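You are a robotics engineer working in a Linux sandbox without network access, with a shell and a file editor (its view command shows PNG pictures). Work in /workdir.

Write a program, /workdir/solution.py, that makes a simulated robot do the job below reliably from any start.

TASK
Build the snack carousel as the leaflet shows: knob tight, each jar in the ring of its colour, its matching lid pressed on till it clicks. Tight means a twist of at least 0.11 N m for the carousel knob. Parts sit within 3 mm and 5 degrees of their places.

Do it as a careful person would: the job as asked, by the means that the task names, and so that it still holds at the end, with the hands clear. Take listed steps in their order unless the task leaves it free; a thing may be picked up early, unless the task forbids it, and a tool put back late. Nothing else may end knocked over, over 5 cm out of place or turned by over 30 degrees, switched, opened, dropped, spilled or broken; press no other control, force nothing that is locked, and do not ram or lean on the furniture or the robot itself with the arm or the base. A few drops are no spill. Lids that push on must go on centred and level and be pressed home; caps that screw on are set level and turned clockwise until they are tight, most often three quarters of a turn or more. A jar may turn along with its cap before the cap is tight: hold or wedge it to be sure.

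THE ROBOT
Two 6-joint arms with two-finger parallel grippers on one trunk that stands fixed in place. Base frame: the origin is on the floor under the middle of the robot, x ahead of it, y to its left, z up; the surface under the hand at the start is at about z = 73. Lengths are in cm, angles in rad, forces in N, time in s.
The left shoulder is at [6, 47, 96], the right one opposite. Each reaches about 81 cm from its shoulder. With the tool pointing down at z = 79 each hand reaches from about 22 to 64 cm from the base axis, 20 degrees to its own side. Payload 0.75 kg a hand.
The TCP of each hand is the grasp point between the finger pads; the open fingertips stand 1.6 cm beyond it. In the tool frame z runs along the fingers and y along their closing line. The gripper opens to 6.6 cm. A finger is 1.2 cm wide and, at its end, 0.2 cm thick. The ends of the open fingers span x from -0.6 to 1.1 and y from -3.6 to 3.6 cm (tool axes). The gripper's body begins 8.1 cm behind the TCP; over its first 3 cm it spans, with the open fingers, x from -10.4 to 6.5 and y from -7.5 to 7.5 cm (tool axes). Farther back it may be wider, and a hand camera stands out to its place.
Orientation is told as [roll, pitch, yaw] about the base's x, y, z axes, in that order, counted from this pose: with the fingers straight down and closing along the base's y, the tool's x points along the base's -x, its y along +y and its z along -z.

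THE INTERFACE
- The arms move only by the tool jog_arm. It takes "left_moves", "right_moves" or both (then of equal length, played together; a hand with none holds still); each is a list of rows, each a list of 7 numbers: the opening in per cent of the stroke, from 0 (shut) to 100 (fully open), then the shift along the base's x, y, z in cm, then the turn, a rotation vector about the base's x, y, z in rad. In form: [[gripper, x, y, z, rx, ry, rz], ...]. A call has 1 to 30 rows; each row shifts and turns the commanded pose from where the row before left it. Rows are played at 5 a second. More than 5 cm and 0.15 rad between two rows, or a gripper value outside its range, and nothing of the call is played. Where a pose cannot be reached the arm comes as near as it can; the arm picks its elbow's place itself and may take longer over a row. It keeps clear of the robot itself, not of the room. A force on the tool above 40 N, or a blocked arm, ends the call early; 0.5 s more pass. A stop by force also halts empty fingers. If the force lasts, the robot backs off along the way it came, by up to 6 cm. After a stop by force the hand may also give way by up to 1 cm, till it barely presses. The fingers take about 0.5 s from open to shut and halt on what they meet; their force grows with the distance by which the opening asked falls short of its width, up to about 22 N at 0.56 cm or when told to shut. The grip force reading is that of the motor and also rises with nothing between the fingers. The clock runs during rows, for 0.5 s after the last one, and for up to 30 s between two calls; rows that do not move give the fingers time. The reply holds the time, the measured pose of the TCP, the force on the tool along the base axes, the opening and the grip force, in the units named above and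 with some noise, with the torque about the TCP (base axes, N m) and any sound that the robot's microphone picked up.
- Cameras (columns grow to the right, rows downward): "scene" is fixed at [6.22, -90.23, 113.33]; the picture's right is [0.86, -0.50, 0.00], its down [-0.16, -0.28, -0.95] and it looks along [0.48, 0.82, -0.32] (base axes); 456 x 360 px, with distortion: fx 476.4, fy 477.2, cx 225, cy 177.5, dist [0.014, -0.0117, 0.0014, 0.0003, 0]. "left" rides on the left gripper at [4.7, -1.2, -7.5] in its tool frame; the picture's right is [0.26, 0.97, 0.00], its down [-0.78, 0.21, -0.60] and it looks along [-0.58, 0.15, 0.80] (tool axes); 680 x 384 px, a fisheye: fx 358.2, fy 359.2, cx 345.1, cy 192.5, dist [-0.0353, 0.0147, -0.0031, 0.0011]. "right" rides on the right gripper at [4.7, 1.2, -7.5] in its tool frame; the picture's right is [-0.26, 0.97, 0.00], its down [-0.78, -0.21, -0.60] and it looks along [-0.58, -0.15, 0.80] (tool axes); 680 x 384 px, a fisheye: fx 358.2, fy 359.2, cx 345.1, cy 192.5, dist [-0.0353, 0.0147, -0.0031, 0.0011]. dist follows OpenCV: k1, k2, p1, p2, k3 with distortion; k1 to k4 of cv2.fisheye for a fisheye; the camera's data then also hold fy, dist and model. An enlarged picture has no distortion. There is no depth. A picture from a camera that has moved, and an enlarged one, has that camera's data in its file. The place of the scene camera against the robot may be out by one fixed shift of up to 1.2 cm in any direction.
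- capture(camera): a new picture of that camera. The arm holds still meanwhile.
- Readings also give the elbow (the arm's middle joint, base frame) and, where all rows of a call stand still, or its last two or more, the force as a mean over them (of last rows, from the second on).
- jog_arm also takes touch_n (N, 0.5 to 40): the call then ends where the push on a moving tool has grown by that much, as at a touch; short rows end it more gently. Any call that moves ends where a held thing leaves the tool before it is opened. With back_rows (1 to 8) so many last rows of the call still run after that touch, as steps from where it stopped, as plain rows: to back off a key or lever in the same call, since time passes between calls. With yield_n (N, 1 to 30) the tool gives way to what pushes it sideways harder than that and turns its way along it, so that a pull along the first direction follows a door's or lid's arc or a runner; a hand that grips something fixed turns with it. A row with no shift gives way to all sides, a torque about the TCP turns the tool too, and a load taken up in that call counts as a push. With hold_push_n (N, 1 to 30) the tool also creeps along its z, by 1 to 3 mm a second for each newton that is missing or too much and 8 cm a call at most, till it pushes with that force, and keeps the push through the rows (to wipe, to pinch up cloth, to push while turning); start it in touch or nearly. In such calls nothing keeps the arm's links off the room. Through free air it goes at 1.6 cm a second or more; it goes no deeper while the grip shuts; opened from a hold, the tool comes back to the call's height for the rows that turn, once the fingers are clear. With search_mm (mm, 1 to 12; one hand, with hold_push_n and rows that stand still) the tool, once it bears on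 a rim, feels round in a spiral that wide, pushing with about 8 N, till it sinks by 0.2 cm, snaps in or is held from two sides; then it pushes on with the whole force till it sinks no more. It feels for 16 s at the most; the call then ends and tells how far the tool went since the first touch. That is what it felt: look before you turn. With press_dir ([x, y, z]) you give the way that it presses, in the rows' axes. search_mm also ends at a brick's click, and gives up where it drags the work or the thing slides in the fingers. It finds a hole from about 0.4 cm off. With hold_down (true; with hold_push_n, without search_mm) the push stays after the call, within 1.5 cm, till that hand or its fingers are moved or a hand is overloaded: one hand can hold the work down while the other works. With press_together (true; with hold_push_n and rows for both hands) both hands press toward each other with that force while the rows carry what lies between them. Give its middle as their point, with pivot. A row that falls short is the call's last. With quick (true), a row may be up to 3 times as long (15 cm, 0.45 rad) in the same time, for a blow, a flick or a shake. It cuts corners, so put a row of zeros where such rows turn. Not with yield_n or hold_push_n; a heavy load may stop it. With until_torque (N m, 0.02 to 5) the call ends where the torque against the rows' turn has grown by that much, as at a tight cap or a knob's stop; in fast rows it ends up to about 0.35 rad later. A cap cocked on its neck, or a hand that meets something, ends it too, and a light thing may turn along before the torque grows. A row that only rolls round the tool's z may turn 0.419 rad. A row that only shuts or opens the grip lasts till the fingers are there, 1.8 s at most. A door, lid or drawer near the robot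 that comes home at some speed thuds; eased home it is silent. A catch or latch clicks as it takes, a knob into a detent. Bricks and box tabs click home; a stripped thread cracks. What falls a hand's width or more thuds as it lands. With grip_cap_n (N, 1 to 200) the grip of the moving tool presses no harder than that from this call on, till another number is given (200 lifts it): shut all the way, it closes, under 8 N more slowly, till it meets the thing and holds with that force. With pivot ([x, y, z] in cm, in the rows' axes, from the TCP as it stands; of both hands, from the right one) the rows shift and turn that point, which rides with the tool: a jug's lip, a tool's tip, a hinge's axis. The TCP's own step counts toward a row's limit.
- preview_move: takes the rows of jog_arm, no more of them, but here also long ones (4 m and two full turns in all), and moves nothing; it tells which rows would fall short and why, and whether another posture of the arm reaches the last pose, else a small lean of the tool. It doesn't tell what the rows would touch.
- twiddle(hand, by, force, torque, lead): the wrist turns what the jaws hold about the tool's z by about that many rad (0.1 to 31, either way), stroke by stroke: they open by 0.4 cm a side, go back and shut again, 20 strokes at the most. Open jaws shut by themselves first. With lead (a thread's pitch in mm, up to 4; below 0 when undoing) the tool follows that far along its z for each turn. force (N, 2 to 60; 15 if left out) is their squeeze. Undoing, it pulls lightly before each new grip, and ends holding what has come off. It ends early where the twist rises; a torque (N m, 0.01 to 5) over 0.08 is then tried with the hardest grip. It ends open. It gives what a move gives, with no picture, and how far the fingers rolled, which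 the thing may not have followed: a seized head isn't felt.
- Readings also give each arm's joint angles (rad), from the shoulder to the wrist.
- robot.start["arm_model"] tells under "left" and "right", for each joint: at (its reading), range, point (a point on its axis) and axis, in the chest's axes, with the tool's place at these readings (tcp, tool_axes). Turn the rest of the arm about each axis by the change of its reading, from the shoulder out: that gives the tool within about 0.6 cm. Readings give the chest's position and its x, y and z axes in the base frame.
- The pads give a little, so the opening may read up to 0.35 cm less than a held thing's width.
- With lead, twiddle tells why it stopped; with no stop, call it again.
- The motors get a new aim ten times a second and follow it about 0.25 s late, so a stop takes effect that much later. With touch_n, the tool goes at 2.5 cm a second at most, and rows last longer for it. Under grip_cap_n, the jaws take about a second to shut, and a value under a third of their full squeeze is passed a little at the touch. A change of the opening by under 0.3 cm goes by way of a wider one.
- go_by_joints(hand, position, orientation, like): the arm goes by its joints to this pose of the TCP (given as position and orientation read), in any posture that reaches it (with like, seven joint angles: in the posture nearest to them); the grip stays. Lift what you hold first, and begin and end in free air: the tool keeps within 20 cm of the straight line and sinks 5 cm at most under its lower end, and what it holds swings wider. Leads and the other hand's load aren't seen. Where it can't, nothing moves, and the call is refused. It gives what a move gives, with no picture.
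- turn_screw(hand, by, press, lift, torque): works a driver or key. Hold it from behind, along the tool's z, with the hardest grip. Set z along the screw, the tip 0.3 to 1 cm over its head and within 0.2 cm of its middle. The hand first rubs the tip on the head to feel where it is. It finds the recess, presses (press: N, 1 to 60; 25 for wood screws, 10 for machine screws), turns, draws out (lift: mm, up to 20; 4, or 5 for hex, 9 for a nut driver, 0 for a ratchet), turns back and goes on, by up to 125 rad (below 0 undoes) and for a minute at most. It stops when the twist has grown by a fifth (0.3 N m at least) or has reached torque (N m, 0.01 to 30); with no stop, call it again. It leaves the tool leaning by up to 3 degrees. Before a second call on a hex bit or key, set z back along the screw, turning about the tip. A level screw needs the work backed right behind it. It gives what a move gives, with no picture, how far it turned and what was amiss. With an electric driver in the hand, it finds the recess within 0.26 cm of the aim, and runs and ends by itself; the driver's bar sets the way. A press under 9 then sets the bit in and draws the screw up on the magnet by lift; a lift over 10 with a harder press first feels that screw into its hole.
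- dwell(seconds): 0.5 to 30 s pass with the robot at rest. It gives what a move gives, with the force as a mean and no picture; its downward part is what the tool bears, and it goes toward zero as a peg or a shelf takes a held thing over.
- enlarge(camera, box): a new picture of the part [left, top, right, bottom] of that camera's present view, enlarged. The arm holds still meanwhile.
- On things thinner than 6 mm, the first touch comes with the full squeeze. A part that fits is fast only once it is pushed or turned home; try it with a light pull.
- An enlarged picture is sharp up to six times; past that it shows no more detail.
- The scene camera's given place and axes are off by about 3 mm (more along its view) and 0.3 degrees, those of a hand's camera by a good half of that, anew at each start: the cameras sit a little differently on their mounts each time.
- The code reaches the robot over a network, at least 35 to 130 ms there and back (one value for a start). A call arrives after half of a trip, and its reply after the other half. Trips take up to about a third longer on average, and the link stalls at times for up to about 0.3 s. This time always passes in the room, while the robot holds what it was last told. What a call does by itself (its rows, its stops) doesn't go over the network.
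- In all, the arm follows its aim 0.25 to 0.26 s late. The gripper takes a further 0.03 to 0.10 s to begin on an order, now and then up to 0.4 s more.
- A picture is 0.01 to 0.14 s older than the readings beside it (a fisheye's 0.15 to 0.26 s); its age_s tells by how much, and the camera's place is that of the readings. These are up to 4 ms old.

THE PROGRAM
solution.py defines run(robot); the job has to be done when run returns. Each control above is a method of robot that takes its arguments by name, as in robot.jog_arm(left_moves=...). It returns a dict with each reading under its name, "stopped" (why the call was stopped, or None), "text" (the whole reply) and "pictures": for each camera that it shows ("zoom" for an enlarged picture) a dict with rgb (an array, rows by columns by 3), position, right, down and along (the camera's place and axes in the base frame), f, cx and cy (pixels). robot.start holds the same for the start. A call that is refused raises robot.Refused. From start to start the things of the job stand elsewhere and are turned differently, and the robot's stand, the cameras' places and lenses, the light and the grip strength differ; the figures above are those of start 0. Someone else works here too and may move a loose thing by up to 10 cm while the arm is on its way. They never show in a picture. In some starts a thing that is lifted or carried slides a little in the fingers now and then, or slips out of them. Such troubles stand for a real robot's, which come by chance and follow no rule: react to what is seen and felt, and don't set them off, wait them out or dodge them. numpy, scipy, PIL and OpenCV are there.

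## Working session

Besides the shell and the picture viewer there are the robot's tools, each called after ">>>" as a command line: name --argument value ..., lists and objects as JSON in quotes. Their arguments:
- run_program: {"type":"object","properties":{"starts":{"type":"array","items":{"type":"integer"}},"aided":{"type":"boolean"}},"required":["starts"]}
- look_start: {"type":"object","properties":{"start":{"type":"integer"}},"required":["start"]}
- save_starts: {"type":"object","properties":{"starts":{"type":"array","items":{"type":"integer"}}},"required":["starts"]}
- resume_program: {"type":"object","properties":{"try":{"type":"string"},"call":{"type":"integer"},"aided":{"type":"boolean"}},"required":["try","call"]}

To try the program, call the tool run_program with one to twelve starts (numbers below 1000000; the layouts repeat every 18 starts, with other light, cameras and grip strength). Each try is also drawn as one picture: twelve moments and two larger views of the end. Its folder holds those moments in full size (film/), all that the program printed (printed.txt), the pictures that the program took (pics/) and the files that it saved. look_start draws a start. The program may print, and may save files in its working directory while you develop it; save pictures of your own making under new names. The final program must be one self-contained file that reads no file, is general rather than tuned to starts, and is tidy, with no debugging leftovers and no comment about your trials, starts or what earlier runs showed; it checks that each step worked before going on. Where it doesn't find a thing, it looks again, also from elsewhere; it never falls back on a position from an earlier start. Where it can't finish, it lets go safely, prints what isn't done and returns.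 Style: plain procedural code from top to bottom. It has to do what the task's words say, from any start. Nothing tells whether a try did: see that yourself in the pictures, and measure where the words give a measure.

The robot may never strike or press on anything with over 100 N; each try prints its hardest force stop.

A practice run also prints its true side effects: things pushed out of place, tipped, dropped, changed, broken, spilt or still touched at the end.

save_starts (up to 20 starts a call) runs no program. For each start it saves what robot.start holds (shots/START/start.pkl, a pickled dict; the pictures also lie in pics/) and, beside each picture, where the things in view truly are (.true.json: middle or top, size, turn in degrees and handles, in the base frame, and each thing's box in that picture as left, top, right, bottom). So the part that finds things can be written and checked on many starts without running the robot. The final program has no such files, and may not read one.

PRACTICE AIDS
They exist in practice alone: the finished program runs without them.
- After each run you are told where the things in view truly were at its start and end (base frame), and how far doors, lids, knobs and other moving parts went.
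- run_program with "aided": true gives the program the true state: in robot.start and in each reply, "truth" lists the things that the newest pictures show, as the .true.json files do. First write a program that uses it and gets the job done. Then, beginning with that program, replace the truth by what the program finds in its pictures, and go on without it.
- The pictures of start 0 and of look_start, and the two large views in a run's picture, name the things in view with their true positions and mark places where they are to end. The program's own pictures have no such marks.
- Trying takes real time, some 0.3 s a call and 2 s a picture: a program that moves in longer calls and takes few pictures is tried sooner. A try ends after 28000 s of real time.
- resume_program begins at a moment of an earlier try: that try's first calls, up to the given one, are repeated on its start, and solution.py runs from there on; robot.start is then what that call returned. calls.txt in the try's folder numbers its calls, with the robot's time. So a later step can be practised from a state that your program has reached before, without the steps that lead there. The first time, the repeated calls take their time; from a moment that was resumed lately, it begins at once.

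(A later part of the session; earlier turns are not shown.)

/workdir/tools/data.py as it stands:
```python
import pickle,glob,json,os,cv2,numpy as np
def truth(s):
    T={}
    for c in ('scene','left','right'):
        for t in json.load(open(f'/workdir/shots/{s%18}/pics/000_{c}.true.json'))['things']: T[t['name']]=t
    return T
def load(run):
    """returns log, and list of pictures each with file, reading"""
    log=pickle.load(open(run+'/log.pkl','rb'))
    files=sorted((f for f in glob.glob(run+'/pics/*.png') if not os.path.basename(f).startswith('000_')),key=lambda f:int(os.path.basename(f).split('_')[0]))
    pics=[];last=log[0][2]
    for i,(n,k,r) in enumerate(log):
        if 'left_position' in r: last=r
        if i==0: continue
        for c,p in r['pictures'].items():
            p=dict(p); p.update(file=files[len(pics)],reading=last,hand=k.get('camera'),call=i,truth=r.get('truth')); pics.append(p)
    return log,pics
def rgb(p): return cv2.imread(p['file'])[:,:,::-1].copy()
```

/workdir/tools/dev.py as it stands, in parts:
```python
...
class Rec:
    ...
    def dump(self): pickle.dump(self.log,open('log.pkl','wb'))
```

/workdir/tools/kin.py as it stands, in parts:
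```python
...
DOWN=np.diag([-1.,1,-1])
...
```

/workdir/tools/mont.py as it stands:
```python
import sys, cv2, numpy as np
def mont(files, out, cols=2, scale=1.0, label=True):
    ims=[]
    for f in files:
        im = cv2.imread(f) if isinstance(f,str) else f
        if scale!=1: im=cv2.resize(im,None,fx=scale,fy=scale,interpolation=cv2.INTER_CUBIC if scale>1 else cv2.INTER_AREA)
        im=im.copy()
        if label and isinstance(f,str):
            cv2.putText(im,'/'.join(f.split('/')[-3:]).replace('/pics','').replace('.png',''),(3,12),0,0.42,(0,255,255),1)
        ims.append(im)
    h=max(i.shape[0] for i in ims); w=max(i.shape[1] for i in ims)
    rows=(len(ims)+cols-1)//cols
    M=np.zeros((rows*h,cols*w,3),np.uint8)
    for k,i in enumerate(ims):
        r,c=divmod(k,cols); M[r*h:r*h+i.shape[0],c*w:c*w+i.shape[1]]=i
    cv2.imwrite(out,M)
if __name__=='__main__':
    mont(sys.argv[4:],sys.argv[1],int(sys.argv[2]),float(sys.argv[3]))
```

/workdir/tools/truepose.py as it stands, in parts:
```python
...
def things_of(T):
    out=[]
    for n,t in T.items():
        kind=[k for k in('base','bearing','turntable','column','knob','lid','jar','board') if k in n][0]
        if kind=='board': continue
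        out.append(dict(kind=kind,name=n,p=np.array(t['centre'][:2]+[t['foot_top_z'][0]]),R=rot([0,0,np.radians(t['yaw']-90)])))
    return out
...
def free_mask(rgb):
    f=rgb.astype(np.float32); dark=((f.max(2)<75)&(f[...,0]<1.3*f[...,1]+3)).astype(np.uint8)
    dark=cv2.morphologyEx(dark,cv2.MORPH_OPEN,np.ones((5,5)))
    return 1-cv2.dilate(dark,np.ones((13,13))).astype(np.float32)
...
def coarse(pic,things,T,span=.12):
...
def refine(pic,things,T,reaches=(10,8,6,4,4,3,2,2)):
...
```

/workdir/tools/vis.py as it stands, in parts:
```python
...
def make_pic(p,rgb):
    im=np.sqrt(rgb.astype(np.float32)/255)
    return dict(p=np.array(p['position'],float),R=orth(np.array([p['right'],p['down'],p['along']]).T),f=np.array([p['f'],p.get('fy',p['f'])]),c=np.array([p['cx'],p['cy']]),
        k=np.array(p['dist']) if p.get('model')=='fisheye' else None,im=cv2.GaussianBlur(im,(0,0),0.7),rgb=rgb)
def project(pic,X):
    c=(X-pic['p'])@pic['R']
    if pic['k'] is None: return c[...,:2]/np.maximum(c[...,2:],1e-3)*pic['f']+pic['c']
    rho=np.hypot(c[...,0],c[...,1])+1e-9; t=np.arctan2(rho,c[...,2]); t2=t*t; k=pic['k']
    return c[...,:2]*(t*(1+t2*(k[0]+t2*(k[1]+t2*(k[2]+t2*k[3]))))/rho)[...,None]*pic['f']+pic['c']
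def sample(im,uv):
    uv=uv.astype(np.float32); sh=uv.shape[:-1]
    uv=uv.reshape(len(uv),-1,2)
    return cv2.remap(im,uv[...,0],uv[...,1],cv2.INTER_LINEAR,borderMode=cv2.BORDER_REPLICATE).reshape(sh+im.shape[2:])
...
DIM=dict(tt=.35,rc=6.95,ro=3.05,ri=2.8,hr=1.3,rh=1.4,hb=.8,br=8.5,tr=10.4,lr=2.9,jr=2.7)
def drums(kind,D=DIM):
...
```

View /workdir/tmp/a.png

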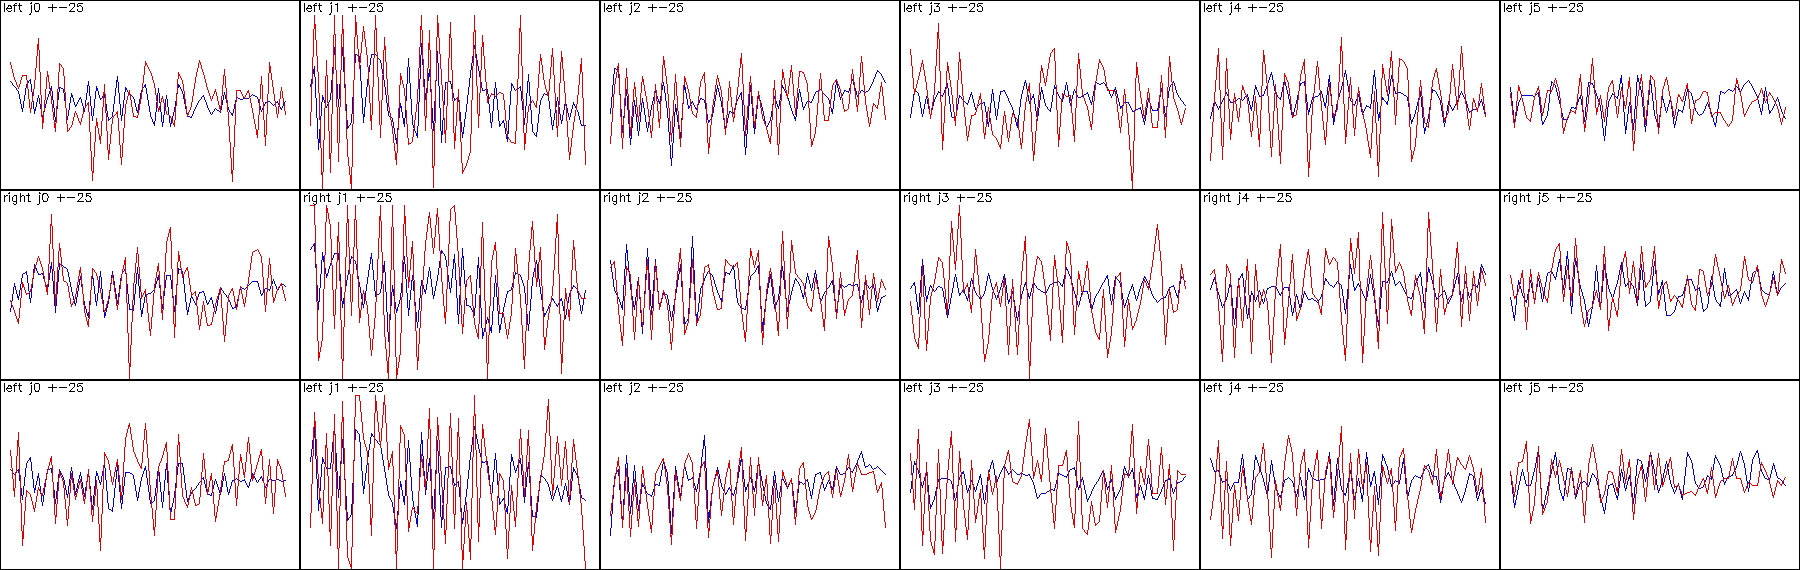

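```bash
cd /workdir
cat > tools/colstat.py <<'EOF'
import sys; sys.path.insert(0,'/workdir/tools')
from truepose import *
import vis
vis.DIM.update(tt=.42,rc=7.0,ro=3.07,ri=2.79,rh=1.38)
def rays(pic):
    v,u=np.mgrid[:384,:680]; xy=(np.dstack([u,v])-pic['c'])/pic['f']; d=np.linalg.norm(xy,axis=2)+1e-9; t=d.copy(); k=pic['k']
    for i in range(6): t2=t*t; t=d/(1+t2*(k[0]+t2*(k[1]+t2*(k[2]+t2*k[3]))))
    return np.dstack([xy*(np.sin(t)/d)[...,None],np.cos(t)]).reshape(-1,3)@pic['R'].T
def hit(th,eye,V):
    P=(eye-th['p'])@th['R'];V=V@th['R'];a=V[:,0]**2+V[:,1]**2+1e-12;out=[]
    for x,y,r,ri,h0,h1 in drums(th['kind']):
        t0=(h0-P[2])/V[:,2];t1=(h1-P[2])/V[:,2];q=P[:2]-[x,y];m=-(V[:,:2]@q)/a;d2=q@q-m*m*a
        s=np.sqrt(np.maximum(r*r-d2,0)/a);lo=np.maximum(np.minimum(t0,t1),m-s);hi=np.minimum(np.maximum(t0,t1),m+s)
        si=np.sqrt(np.maximum(max(ri,0)**2-d2,0)/a);lo=np.where(abs(lo-m)<si,m+si,lo)
        out.append(np.where((lo<hi)&(lo>0),lo,1e9))
    return out
out=[]
for s in map(int,sys.argv[1:]):
    st=pickle.load(open(f'shots/{s}/start.pkl','rb'));T=truth(s);things=things_of(T)
    for h in('left','right'):
        p=st['pictures'][h];pic=make_pic(p,p['rgb']);pic['free']=free_mask(p['rgb'])
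        coarse(pic,things,T);r=refine(pic,things,T)
        if np.median(abs(r['res']))>.55: print('skip',s,h);continue
        V=rays(pic);D=[];N=[]
        for th in things:
            hs=hit(th,pic['p'],V);D+=hs;N+=[(th['name'] if T[th['name']]['tilt']==0 else 'x',j) for j in range(len(hs))]
        t=(73.9-pic['p'][2])/V[:,2];X=pic['p']+t[:,None]*V;c=np.abs(X[:,:2]-T['carousel board']['centre'][:2])
        D+=[np.where((c<[16,37]).all(1)&(t>0),t,1e9),np.where((c[:,1]>40)&(c[:,1]<50)&(c[:,0]<17)&(t>0),t+3,1e9),np.full(len(t),1e8)];N+=[('board',0),('table',0),('x',0)]
        L=np.argmin(D,0).reshape(384,680);d={}
        for k,n in enumerate(N):
            m=cv2.erode((L==k).astype(np.uint8),np.ones((3,3)))*(pic['free']>.5)>0
            if m.sum()>20 and n[0]!='x': c=p['rgb'][m];d[n]=c[np.random.permutation(len(c))[:400]]
        out.append((s,h,d))
pickle.dump(out,open(f'tmp/col{sys.argv[1]}.pkl','wb'))
EOF
export OMP_NUM_THREADS=1; (python3 tools/colstat.py $(seq 0 17) & python3 tools/colstat.py $(seq 18 35); wait); python3 - <<'EOF'
import pickle,numpy as np,cv2,collections
np.set_printoptions(precision=2,suppress=True,linewidth=200)
O=pickle.load(open('tmp/col0.pkl','rb'))+pickle.load(open('tmp/col18.pkl','rb'))
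B=np.array([np.median(d['board',0],0) for s,h,d in O]);print('board',np.median(B,0),np.percentile(B[:,1],[0,10,90,100]),np.percentile(B/B[:,1:2],[0,10,90,100],axis=0).T)
ref=np.median(B,0)
acc=collections.defaultdict(list)
for s,h,d in O:
    g=ref/np.median(d['board',0],0)
    for n,c in d.items(): acc[n].append(np.c_[cv2.cvtColor((c*g/255).astype(np.float32)[None],cv2.COLOR_RGB2HSV)[0],cv2.cvtColor((c/255).astype(np.float32)[None],cv2.COLOR_RGB2HSV)[0]])
for n in sorted(acc):
    a=np.vstack(acc[n]);a[:,[0,3]]=(a[:,[0,3]]+30)%360-30
    P=np.percentile(a,[5,50,95],axis=0).T
    print(n[0].replace('carousel ','')[:16],n[1],'H',P[0].round(),'S',P[1],'V',P[2],'| raw H',P[3].round()[::2],'S',P[4][::2])
EOF
```

```text
skip 22 left
skip 23 right
skip 32 right
skip 35 right
skip 3 right
skip 5 right
skip 12 right
board [217.  181.5 130. ] [140.  161.  214.2 223. ] [[1.07 1.13 1.22 1.37]
 [1.   1.   1.   1.  ]
 [0.64 0.67 0.75 0.79]]
bearing ring 0 H [ 12.  37. 231.] S [0.01 0.07 0.17] V [0.67 0.95 1.04] | raw H [ 20. 160.] S [0.01 0.16]
blue jar lid 0 H [218. 220. 227.] S [0.26 0.56 0.67] V [0.35 0.7  0.86] | raw H [218. 228.] S [0.2  0.69]
blue jar lid 1 H [217. 220. 223.] S [0.31 0.59 0.8 ] V [0.37 0.71 0.89] | raw H [217. 222.] S [0.33 0.81]
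blue snack jar 0 H [ 15. 224. 273.] S [0.07 0.29 0.64] V [0.28 0.41 0.55] | raw H [ 22. 263.] S [0.05 0.65]
blue snack jar 1 H [220. 225. 238.] S [0.09 0.32 0.5 ] V [0.42 0.57 0.74] | raw H [215. 232.] S [0.08 0.51]
blue snack jar 2 H [24. 33. 39.] S [0.13 0.49 0.72] V [0.34 0.64 0.92] | raw H [26. 45.] S [0.11 0.71]
board 0 H [33. 36. 40.] S [0.33 0.4  0.46] V [0.69 0.85 0.94] | raw H [33. 46.] S [0.28 0.48]
base 0 H [13. 18. 25.] S [0.16 0.43 0.52] V [0.28 0.36 0.57] | raw H [12. 27.] S [0.13 0.53]
base 1 H [15. 25. 35.] S [0.3  0.46 0.59] V [0.2  0.34 0.62] | raw H [15. 37.] S [0.29 0.59]
base 2 H [13. 37. 57.] S [0.02 0.09 0.19] V [0.43 0.71 0.97] | raw H [  0. 180.] S [0.01 0.2 ]
column 0 H [31. 38. 44.] S [0.39 0.7  1.  ] V [0.15 0.56 0.8 ] | raw H [31. 47.] S [0.37 1.  ]
knob 0 H [33. 35. 44.] S [0.58 0.83 0.92] V [0.28 0.44 0.54] | raw H [31. 46.] S [0.56 0.92]
knob 1 H [34. 37. 44.] S [0.61 0.77 0.84] V [0.28 0.56 0.67] | raw H [34. 46.] S [0.59 0.85]
knob 2 H [38. 41. 48.] S [0.47 0.71 0.75] V [0.46 0.55 0.9 ] | raw H [38. 51.] S [0.46 0.76]
turntable 0 H [33. 40. 45.] S [0.17 0.23 0.29] V [0.6  0.79 0.92] | raw H [34. 66.] S [0.09 0.31]
turntable 1 H [35. 40. 45.] S [0.17 0.27 0.35] V [0.41 0.7  0.92] | raw H [34. 60.] S [0.11 0.38]
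turntable 2 H [ 5.  8. 12.] S [0.57 0.71 0.78] V [0.38 0.55 0.71] | raw H [ 4. 12.] S [0.55 0.79]
turntable 3 H [39. 41. 44.] S [0.59 0.74 0.84] V [0.5  0.68 0.87] | raw H [38. 47.] S [0.58 0.85]
turntable 4 H [ 90. 109. 123.] S [0.33 0.44 0.52] V [0.25 0.38 0.54] | raw H [ 87. 128.] S [0.31 0.54]
turntable 5 H [219. 222. 231.] S [0.17 0.44 0.61] V [0.24 0.38 0.51] | raw H [218. 231.] S [0.16 0.62]
turntable 6 H [276. 287. 313.] S [0.22 0.38 0.5 ] V [0.23 0.34 0.47] | raw H [264. 316.] S [0.22 0.5 ]
green jar lid 0 H [ 93. 127. 130.] S [0.32 0.46 0.53] V [0.31 0.62 0.72] | raw H [ 94. 133.] S [0.32 0.54]
green jar lid 1 H [122. 127. 131.] S [0.35 0.48 0.66] V [0.29 0.63 0.75] | raw H [118. 134.] S [0.36 0.67]
green snack jar 0 H [ 58.  94. 128.] S [0.2  0.38 0.52] V [0.28 0.39 0.54] | raw H [ 63. 132.] S [0.2  0.52]
green snack jar 1 H [ 87. 111. 122.] S [0.19 0.35 0.45] V [0.4  0.53 0.67] | raw H [ 92. 129.] S [0.2  0.47]
green snack jar 2 H [34. 43. 66.] S [0.13 0.22 0.33] V [0.37 0.66 0.94] | raw H [37. 83.] S [0.1  0.32]
purple jar lid 0 H [272. 277. 296.] S [0.28 0.47 0.54] V [0.36 0.61 0.72] | raw H [265. 294.] S [0.28 0.54]
purple jar lid 1 H [272. 277. 285.] S [0.3  0.49 0.66] V [0.29 0.62 0.76] | raw H [266. 282.] S [0.32 0.65]
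purple snack jar 0 H [-27. 290. 326.] S [0.16 0.35 0.47] V [0.26 0.37 0.53] | raw H [-25. 325.] S [0.15 0.47]
purple snack jar 1 H [-20. 295. 323.] S [0.13 0.28 0.42] V [0.34 0.49 0.64] | raw H [-18. 321.] S [0.13 0.43]
purple snack jar 2 H [27. 34. 37.] S [0.25 0.44 0.62] V [0.4  0.62 0.91] | raw H [28. 44.] S [0.21 0.61]
red jar lid 0 H [2. 3. 9.] S [0.46 0.72 0.79] V [0.54 0.78 0.91] | raw H [1. 9.] S [0.44 0.79]
red jar lid 1 H [2. 3. 4.] S [0.48 0.73 0.89] V [0.48 0.82 0.95] | raw H [1. 5.] S [0.46 0.88]
red snack jar 0 H [ 3. 11. 20.] S [0.31 0.65 0.8 ] V [0.39 0.53 0.73] | raw H [ 3. 21.] S [0.3  0.79]
red snack jar 1 H [ 4.  6. 13.] S [0.35 0.57 0.74] V [0.55 0.7  0.85] | raw H [ 4. 14.] S [0.34 0.74]
red snack jar 2 H [11. 16. 20.] S [0.26 0.6  0.82] V [0.39 0.63 0.85] | raw H [11. 22.] S [0.22 0.82]
table 0 H [ 26. 120. 202.] S [0.01 0.03 0.07] V [0.49 0.59 0.78] | raw H [ 32. 204.] S [0.02 0.13]
yellow jar lid 0 H [38. 44. 53.] S [0.46 0.7  0.84] V [0.52 0.92 1.02] | raw H [39. 57.] S [0.42 0.84]
yellow jar lid 1 H [39. 45. 52.] S [0.39 0.7  0.98] V [0.57 0.92 1.03] | raw H [39. 60.] S [0.34 0.98]
yellow snack jar 0 H [34. 38. 42.] S [0.34 0.73 0.86] V [0.39 0.57 0.78] | raw H [34. 44.] S [0.31 0.87]
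yellow snack jar 1 H [39. 42. 49.] S [0.36 0.55 0.72] V [0.65 0.83 0.96] | raw H [39. 53.] S [0.31 0.72]
yellow snack jar 2 H [31. 36. 41.] S [0.29 0.56 0.79] V [0.4  0.68 0.94] | raw H [31. 45.] S [0.27 0.79]
```

```bash
cd /workdir
python3 - <<'EOF'
import sys; sys.path.insert(0,'/workdir/tools')
from truepose import *
ims=[]
for h in('left','right'):
  for sy in(-1,1):
    acc=0;S=50
    for s in range(36):
        st=pickle.load(open(f'shots/{s}/start.pkl','rb'));p=st['pictures'][h];pic=make_pic(p,p['rgb'])
        P=np.array(st[h+'_position']);R=rpy(st[h+'_orientation'])
        if s==0: print(h,(pic['p']-P)@R,(R.T@pic['R']).round(4).tolist())
        x,z=np.meshgrid(np.arange(-4*S,4*S)/S,np.arange(-7*S,3*S)/S)
        X=P+np.dstack([x,x*0+sy*3.3,z])@R.T
        acc=acc+sample(pic['im'],project(pic,X))/36
    im=(acc[:,:,::-1]*255).astype(np.uint8).copy()
    for a in range(-4,4):
        for b in range(-7,3): cv2.circle(im,((a+4)*S,(b+7)*S),3 if a==b==0 else 1,(0,0,255),-1)
    ims.append(im)
mont(ims,'tmp/a.png',4,1)
EOF
```

```text
left [ 4.74687188 -1.26331155 -7.54619449] [[0.2571, -0.7751, -0.5772], [0.9664, 0.207, 0.1525], [0.0013, -0.597, 0.8023]]
left [ 4.74687188 -1.26331155 -7.54619449] [[0.2571, -0.7751, -0.5772], [0.9664, 0.207, 0.1525], [0.0013, -0.597, 0.8023]]
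right [ 4.82961452  1.21302469 -7.55822695] [[-0.2551, -0.7761, -0.5767], [0.9669, -0.2043, -0.1527], [0.0007, -0.5966, 0.8026]]
right [ 4.82961452  1.21302469 -7.55822695] [[-0.2551, -0.7761, -0.5767], [0.9669, -0.2043, -0.1527], [0.0007, -0.5966, 0.8026]]
```

View /workdir/tmp/a.png

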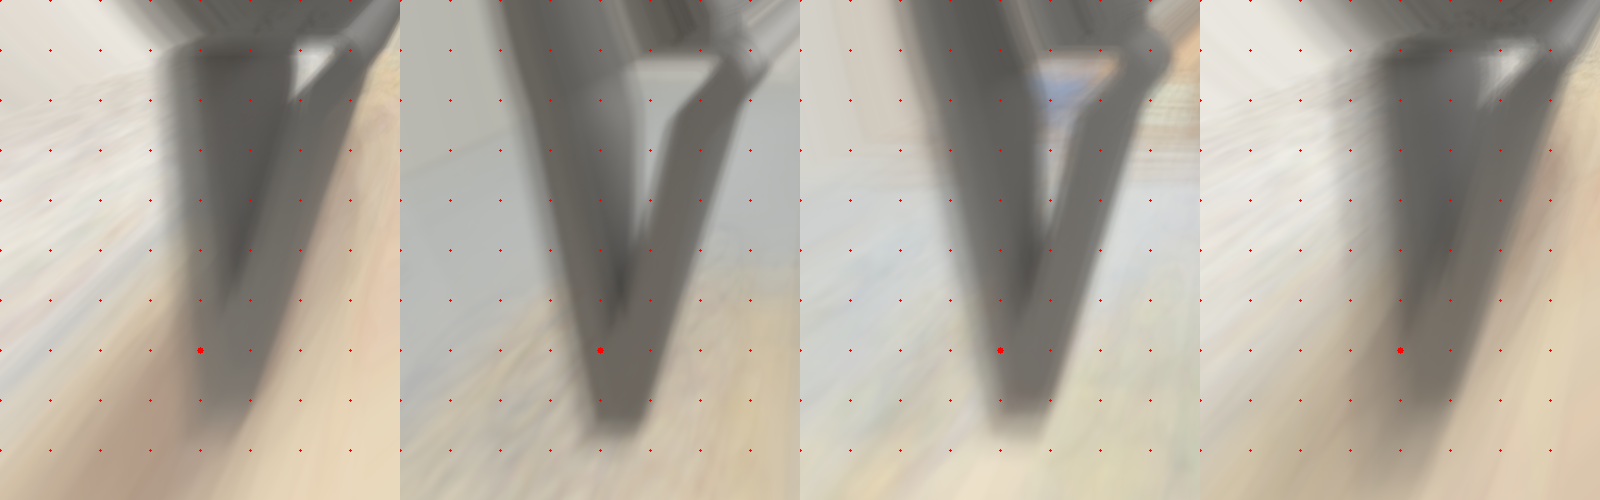

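```bash
cd /workdir && ls -la . tools runs tmp | head -120
```

```text
.:
total 44
drwxr-xr-x  9 agent agent 4096 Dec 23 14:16 .
drwxr-xr-x 22 root  root  4096 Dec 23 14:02 ..
drwxr-xr-x  2 agent agent 4096 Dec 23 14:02 pics
drwxr-xr-x 14 agent agent 4096 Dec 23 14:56 runs
drwxr-xr-x 40 agent agent 4096 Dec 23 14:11 shots
-rw-r--r--  1 agent agent 1816 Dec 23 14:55 solution.py
drwxr-xr-x  2 agent agent 4096 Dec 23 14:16 src
drwxr-xr-x  3 agent agent 4096 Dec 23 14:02 start0
drwxr-xr-x  2 agent agent 4096 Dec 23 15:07 tmp
drwxr-xr-x  3 agent agent 4096 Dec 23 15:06 tools

runs:
total 56
drwxr-xr-x 14 agent agent 4096 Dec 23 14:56 .
drwxr-xr-x  9 agent agent 4096 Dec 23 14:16 ..
drwxr-xr-x  4 agent agent 4096 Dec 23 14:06 002_start0
drwxr-xr-x  4 agent agent 4096 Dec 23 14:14 004_start0
drwxr-xr-x  4 agent agent 4096 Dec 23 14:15 005_start0
drwxr-xr-x  4 agent agent 4096 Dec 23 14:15 005_start18
drwxr-xr-x  4 agent agent 4096 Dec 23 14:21 006_start0
drwxr-xr-x  4 agent agent 4096 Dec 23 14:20 006_start10
drwxr-xr-x  4 agent agent 4096 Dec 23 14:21 006_start13
drwxr-xr-x  4 agent agent 4096 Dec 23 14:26 007_start17
drwxr-xr-x  4 agent agent 4096 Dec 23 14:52 008_start0
drwxr-xr-x  4 agent agent 4096 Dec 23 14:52 008_start10
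drwxr-xr-x  4 agent agent 4096 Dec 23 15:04 009_start0
drwxr-xr-x  4 agent agent 4096 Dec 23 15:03 009_start10

tmp:
total 18684
drwxr-xr-x 2 agent agent    4096 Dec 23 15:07 .
drwxr-xr-x 9 agent agent    4096 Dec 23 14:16 ..
-rw-r--r-- 1 agent agent  591004 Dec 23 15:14 a.png
-rw-r--r-- 1 agent agent 1753061 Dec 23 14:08 b.png
-rw-r--r-- 1 agent agent  695361 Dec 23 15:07 col0.pkl
-rw-r--r-- 1 agent agent  672222 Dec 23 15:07 col18.pkl
-rw-r--r-- 1 agent agent     879 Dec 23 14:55 fr.py
-rw-r--r-- 1 agent agent 5687412 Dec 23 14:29 true0.pkl
-rw-r--r-- 1 agent agent 5130533 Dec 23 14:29 true10.pkl
-rw-r--r-- 1 agent agent 4579139 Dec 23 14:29 true13.pkl

tools:
total 56
drwxr-xr-x 3 agent agent 4096 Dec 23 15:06 .
drwxr-xr-x 9 agent agent 4096 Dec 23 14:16 ..
drwxr-xr-x 2 agent agent 4096 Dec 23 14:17 __pycache__
-rw-r--r-- 1 agent agent 2105 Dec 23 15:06 colstat.py
-rw-r--r-- 1 agent agent  897 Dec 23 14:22 data.py
-rw-r--r-- 1 agent agent  720 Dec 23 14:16 dev.py
-rw-r--r-- 1 agent agent 3711 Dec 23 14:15 dims.py
-rw-r--r-- 1 agent agent 1571 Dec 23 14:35 dims2.py
-rw-r--r-- 1 agent agent 1830 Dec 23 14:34 errfit.py
-rw-r--r-- 1 agent agent 1270 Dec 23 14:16 kin.py
-rw-r--r-- 1 agent agent  862 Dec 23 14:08 mont.py
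-rw-r--r-- 1 agent agent 3702 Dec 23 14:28 truepose.py
-rw-r--r-- 1 agent agent 4412 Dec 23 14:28 vis.py
```

```bash
cd /workdir && cat tools/kin.py tools/dev.py tools/data.py && cat solution.py
```

```text
import numpy as np
from scipy.spatial.transform import Rotation
DOWN=np.diag([-1.,1,-1])
def rot(v): return Rotation.from_rotvec(v).as_matrix()
def rotvec(R): return Rotation.from_matrix(R).as_rotvec()
def rpy(a): return Rotation.from_euler('xyz',a).as_matrix()@DOWN
IDX=[0,1,3,4,5,6]
def model(start,h):
    m=start['arm_model'][h]; c=np.array(start['chest position'])
    U,_,V=np.linalg.svd(np.array(m['tool_axes']).T)
    ax=np.array(m['axis'])[IDX]
    return dict(at=np.array(m['at'])[IDX],pt=np.array(m['point'])[IDX]+c,ax=ax/np.linalg.norm(ax,axis=1)[:,None],p=np.array(m['tcp'])+c,R=U@V,lim=np.array(m['range'])[IDX])
def fk(m,q):
    R=np.eye(3); t=np.zeros(3); A=[];P=[]
    for i in range(6):
        A.append(R@m['ax'][i]); P.append(R@m['pt'][i]+t)
        Ri=rot(m['ax'][i]*(q[i]-m['at'][i]))
        t=t+R@(m['pt'][i]-Ri@m['pt'][i]); R=R@Ri
    p=R@m['p']+t; A=np.array(A);P=np.array(P)
    return p,R@m['R'],np.vstack([np.cross(A,p-P).T,A.T])
def ik(m,p,R,q):
    q=np.array(q,float)
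    for i in range(30):
        p0,R0,J=fk(m,q); e=np.r_[p-p0,rotvec(R@R0.T)]
        W=np.r_[1,1,1,20,20,20]
        d=np.linalg.solve((J.T*W**2)@J+1e-3*np.eye(6),(J.T*W**2)@e)
        q+=d*min(1,0.3/np.abs(d).max())
        if np.abs(d).max()<1e-6: break
    return q
import pickle, time, atexit, numpy as np
class Rec:
    """records all calls of a run"""
    def __init__(self, robot):
        self.r=robot; self.start=robot.start; self.Refused=robot.Refused
        self.log=[('start',{},self.strip(robot.start))]
    def strip(self,r):
        r=dict(r); r['pictures']={k:{a:b for a,b in p.items() if a!='rgb'} for k,p in r.get('pictures',{}).items()}
        return r
    def __getattr__(self,n):
        f=getattr(self.r,n)
        def g(**k):
            r=f(**k); self.log.append((n,k,self.strip(r)))
            for p in r.get('pictures',{}).values(): p['call']=len(self.log)-1
            return r
        return g
    def dump(self): pickle.dump(self.log,open('log.pkl','wb'))
import pickle,glob,json,os,cv2,numpy as np
def truth(s):
    T={}
    for c in ('scene','left','right'):
        for t in json.load(open(f'/workdir/shots/{s%18}/pics/000_{c}.true.json'))['things']: T[t['name']]=t
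    return T
def load(run):
    """returns log, and list of pictures each with file, reading"""
    log=pickle.load(open(run+'/log.pkl','rb'))
    files=sorted((f for f in glob.glob(run+'/pics/*.png') if not os.path.basename(f).startswith('000_')),key=lambda f:int(os.path.basename(f).split('_')[0]))
    pics=[];last=log[0][2]
    for i,(n,k,r) in enumerate(log):
        if 'left_position' in r: last=r
        if i==0: continue
        for c,p in r['pictures'].items():
            p=dict(p); p.update(file=files[len(pics)],reading=last,hand=k.get('camera'),call=i,truth=r.get('truth')); pics.append(p)
    return log,pics
def rgb(p): return cv2.imread(p['file'])[:,:,::-1].copy()
import sys; sys.path.insert(0,'/workdir/tools')
from dev import Rec
from kin import *
import pickle
def run(robot):
    robot=Rec(robot); out=[]
    cmd={h:(np.array(robot.start[h+'_position']),rpy(robot.start[h+'_orientation'])) for h in('left','right')}
    def play(h,poses,g=100):
        rows=[]
        for p,R in poses:
            rows.append([g,*(p-cmd[h][0]),*rotvec(R@cmd[h][1].T)]); cmd[h]=(p,R)
        return robot.jog_arm(**{h+'_moves':rows})
    def go(h,p,R):
        p0,R0=cmd[h];dp=np.array(p)-p0; dr=rotvec(R@R0.T)
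        n=int(max(np.linalg.norm(dp)/3,np.linalg.norm(dr)/.12))+1
        return play(h,[(p0+dp*k/n,rot(dr*k/n)@R0) for k in range(1,n+1)])
    rng=np.random.default_rng(0)
    for h,s in(('left',1),('right',-1)):
        m=model(robot.start,h)
        go('right' if s==1 else 'left',[32,-s*35,100],DOWN)
        r=go(h,[47,s*3,95],rpy([0,-.52,-s*.82]))
        Q=lambda r:np.array(r[h+'_joint angles'])[IDX]
        q0=ik(m,*cmd[h],Q(r)); qc=q0.copy()
        for mode in ('step','ramp','dither1','dither2'):
          for i in range(22 if mode[0]!='d' else 12):
            qt=q0+rng.uniform(-.025,.025,6)*[1,.7,1,1,1,1]; qb=Q(r)
            A=np.std([o[2]-o[4] for o in out if o[0]==h and o[1]=='ramp'],0)*[1,1,-1,1,1,1] if mode[0]=='d' else 0
            seq={'step':[(qt+qc)/2,qt,qt],'ramp':[qc+(qt-qc)*k for k in(.4,.7,.88,.96,1,1)],
              'dither1':[qt+A*k for k in(0,1.5,-1.3,1.15,-1,.85,-.7,0,0)],
              'dither2':[qt+A*k for k in(0,1.5,1.5,-1.4,-1.4,1.2,1.2,-1,-1,.8,.8,-.6,-.6,0,0)]}[mode]
            r=play(h,[fk(m,q)[:2] for q in seq]); qc=qt
            out.append((h,mode,qt,qb,Q(r),np.array(r[h+'_position'])-cmd[h][0],fk(m,Q(r))[2].T@np.r_[np.array(r[h+'_ft_force'])/100,r[h+'_moment']]))
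    pickle.dump(out,open('fr.pkl','wb'))
    robot.dump()
```

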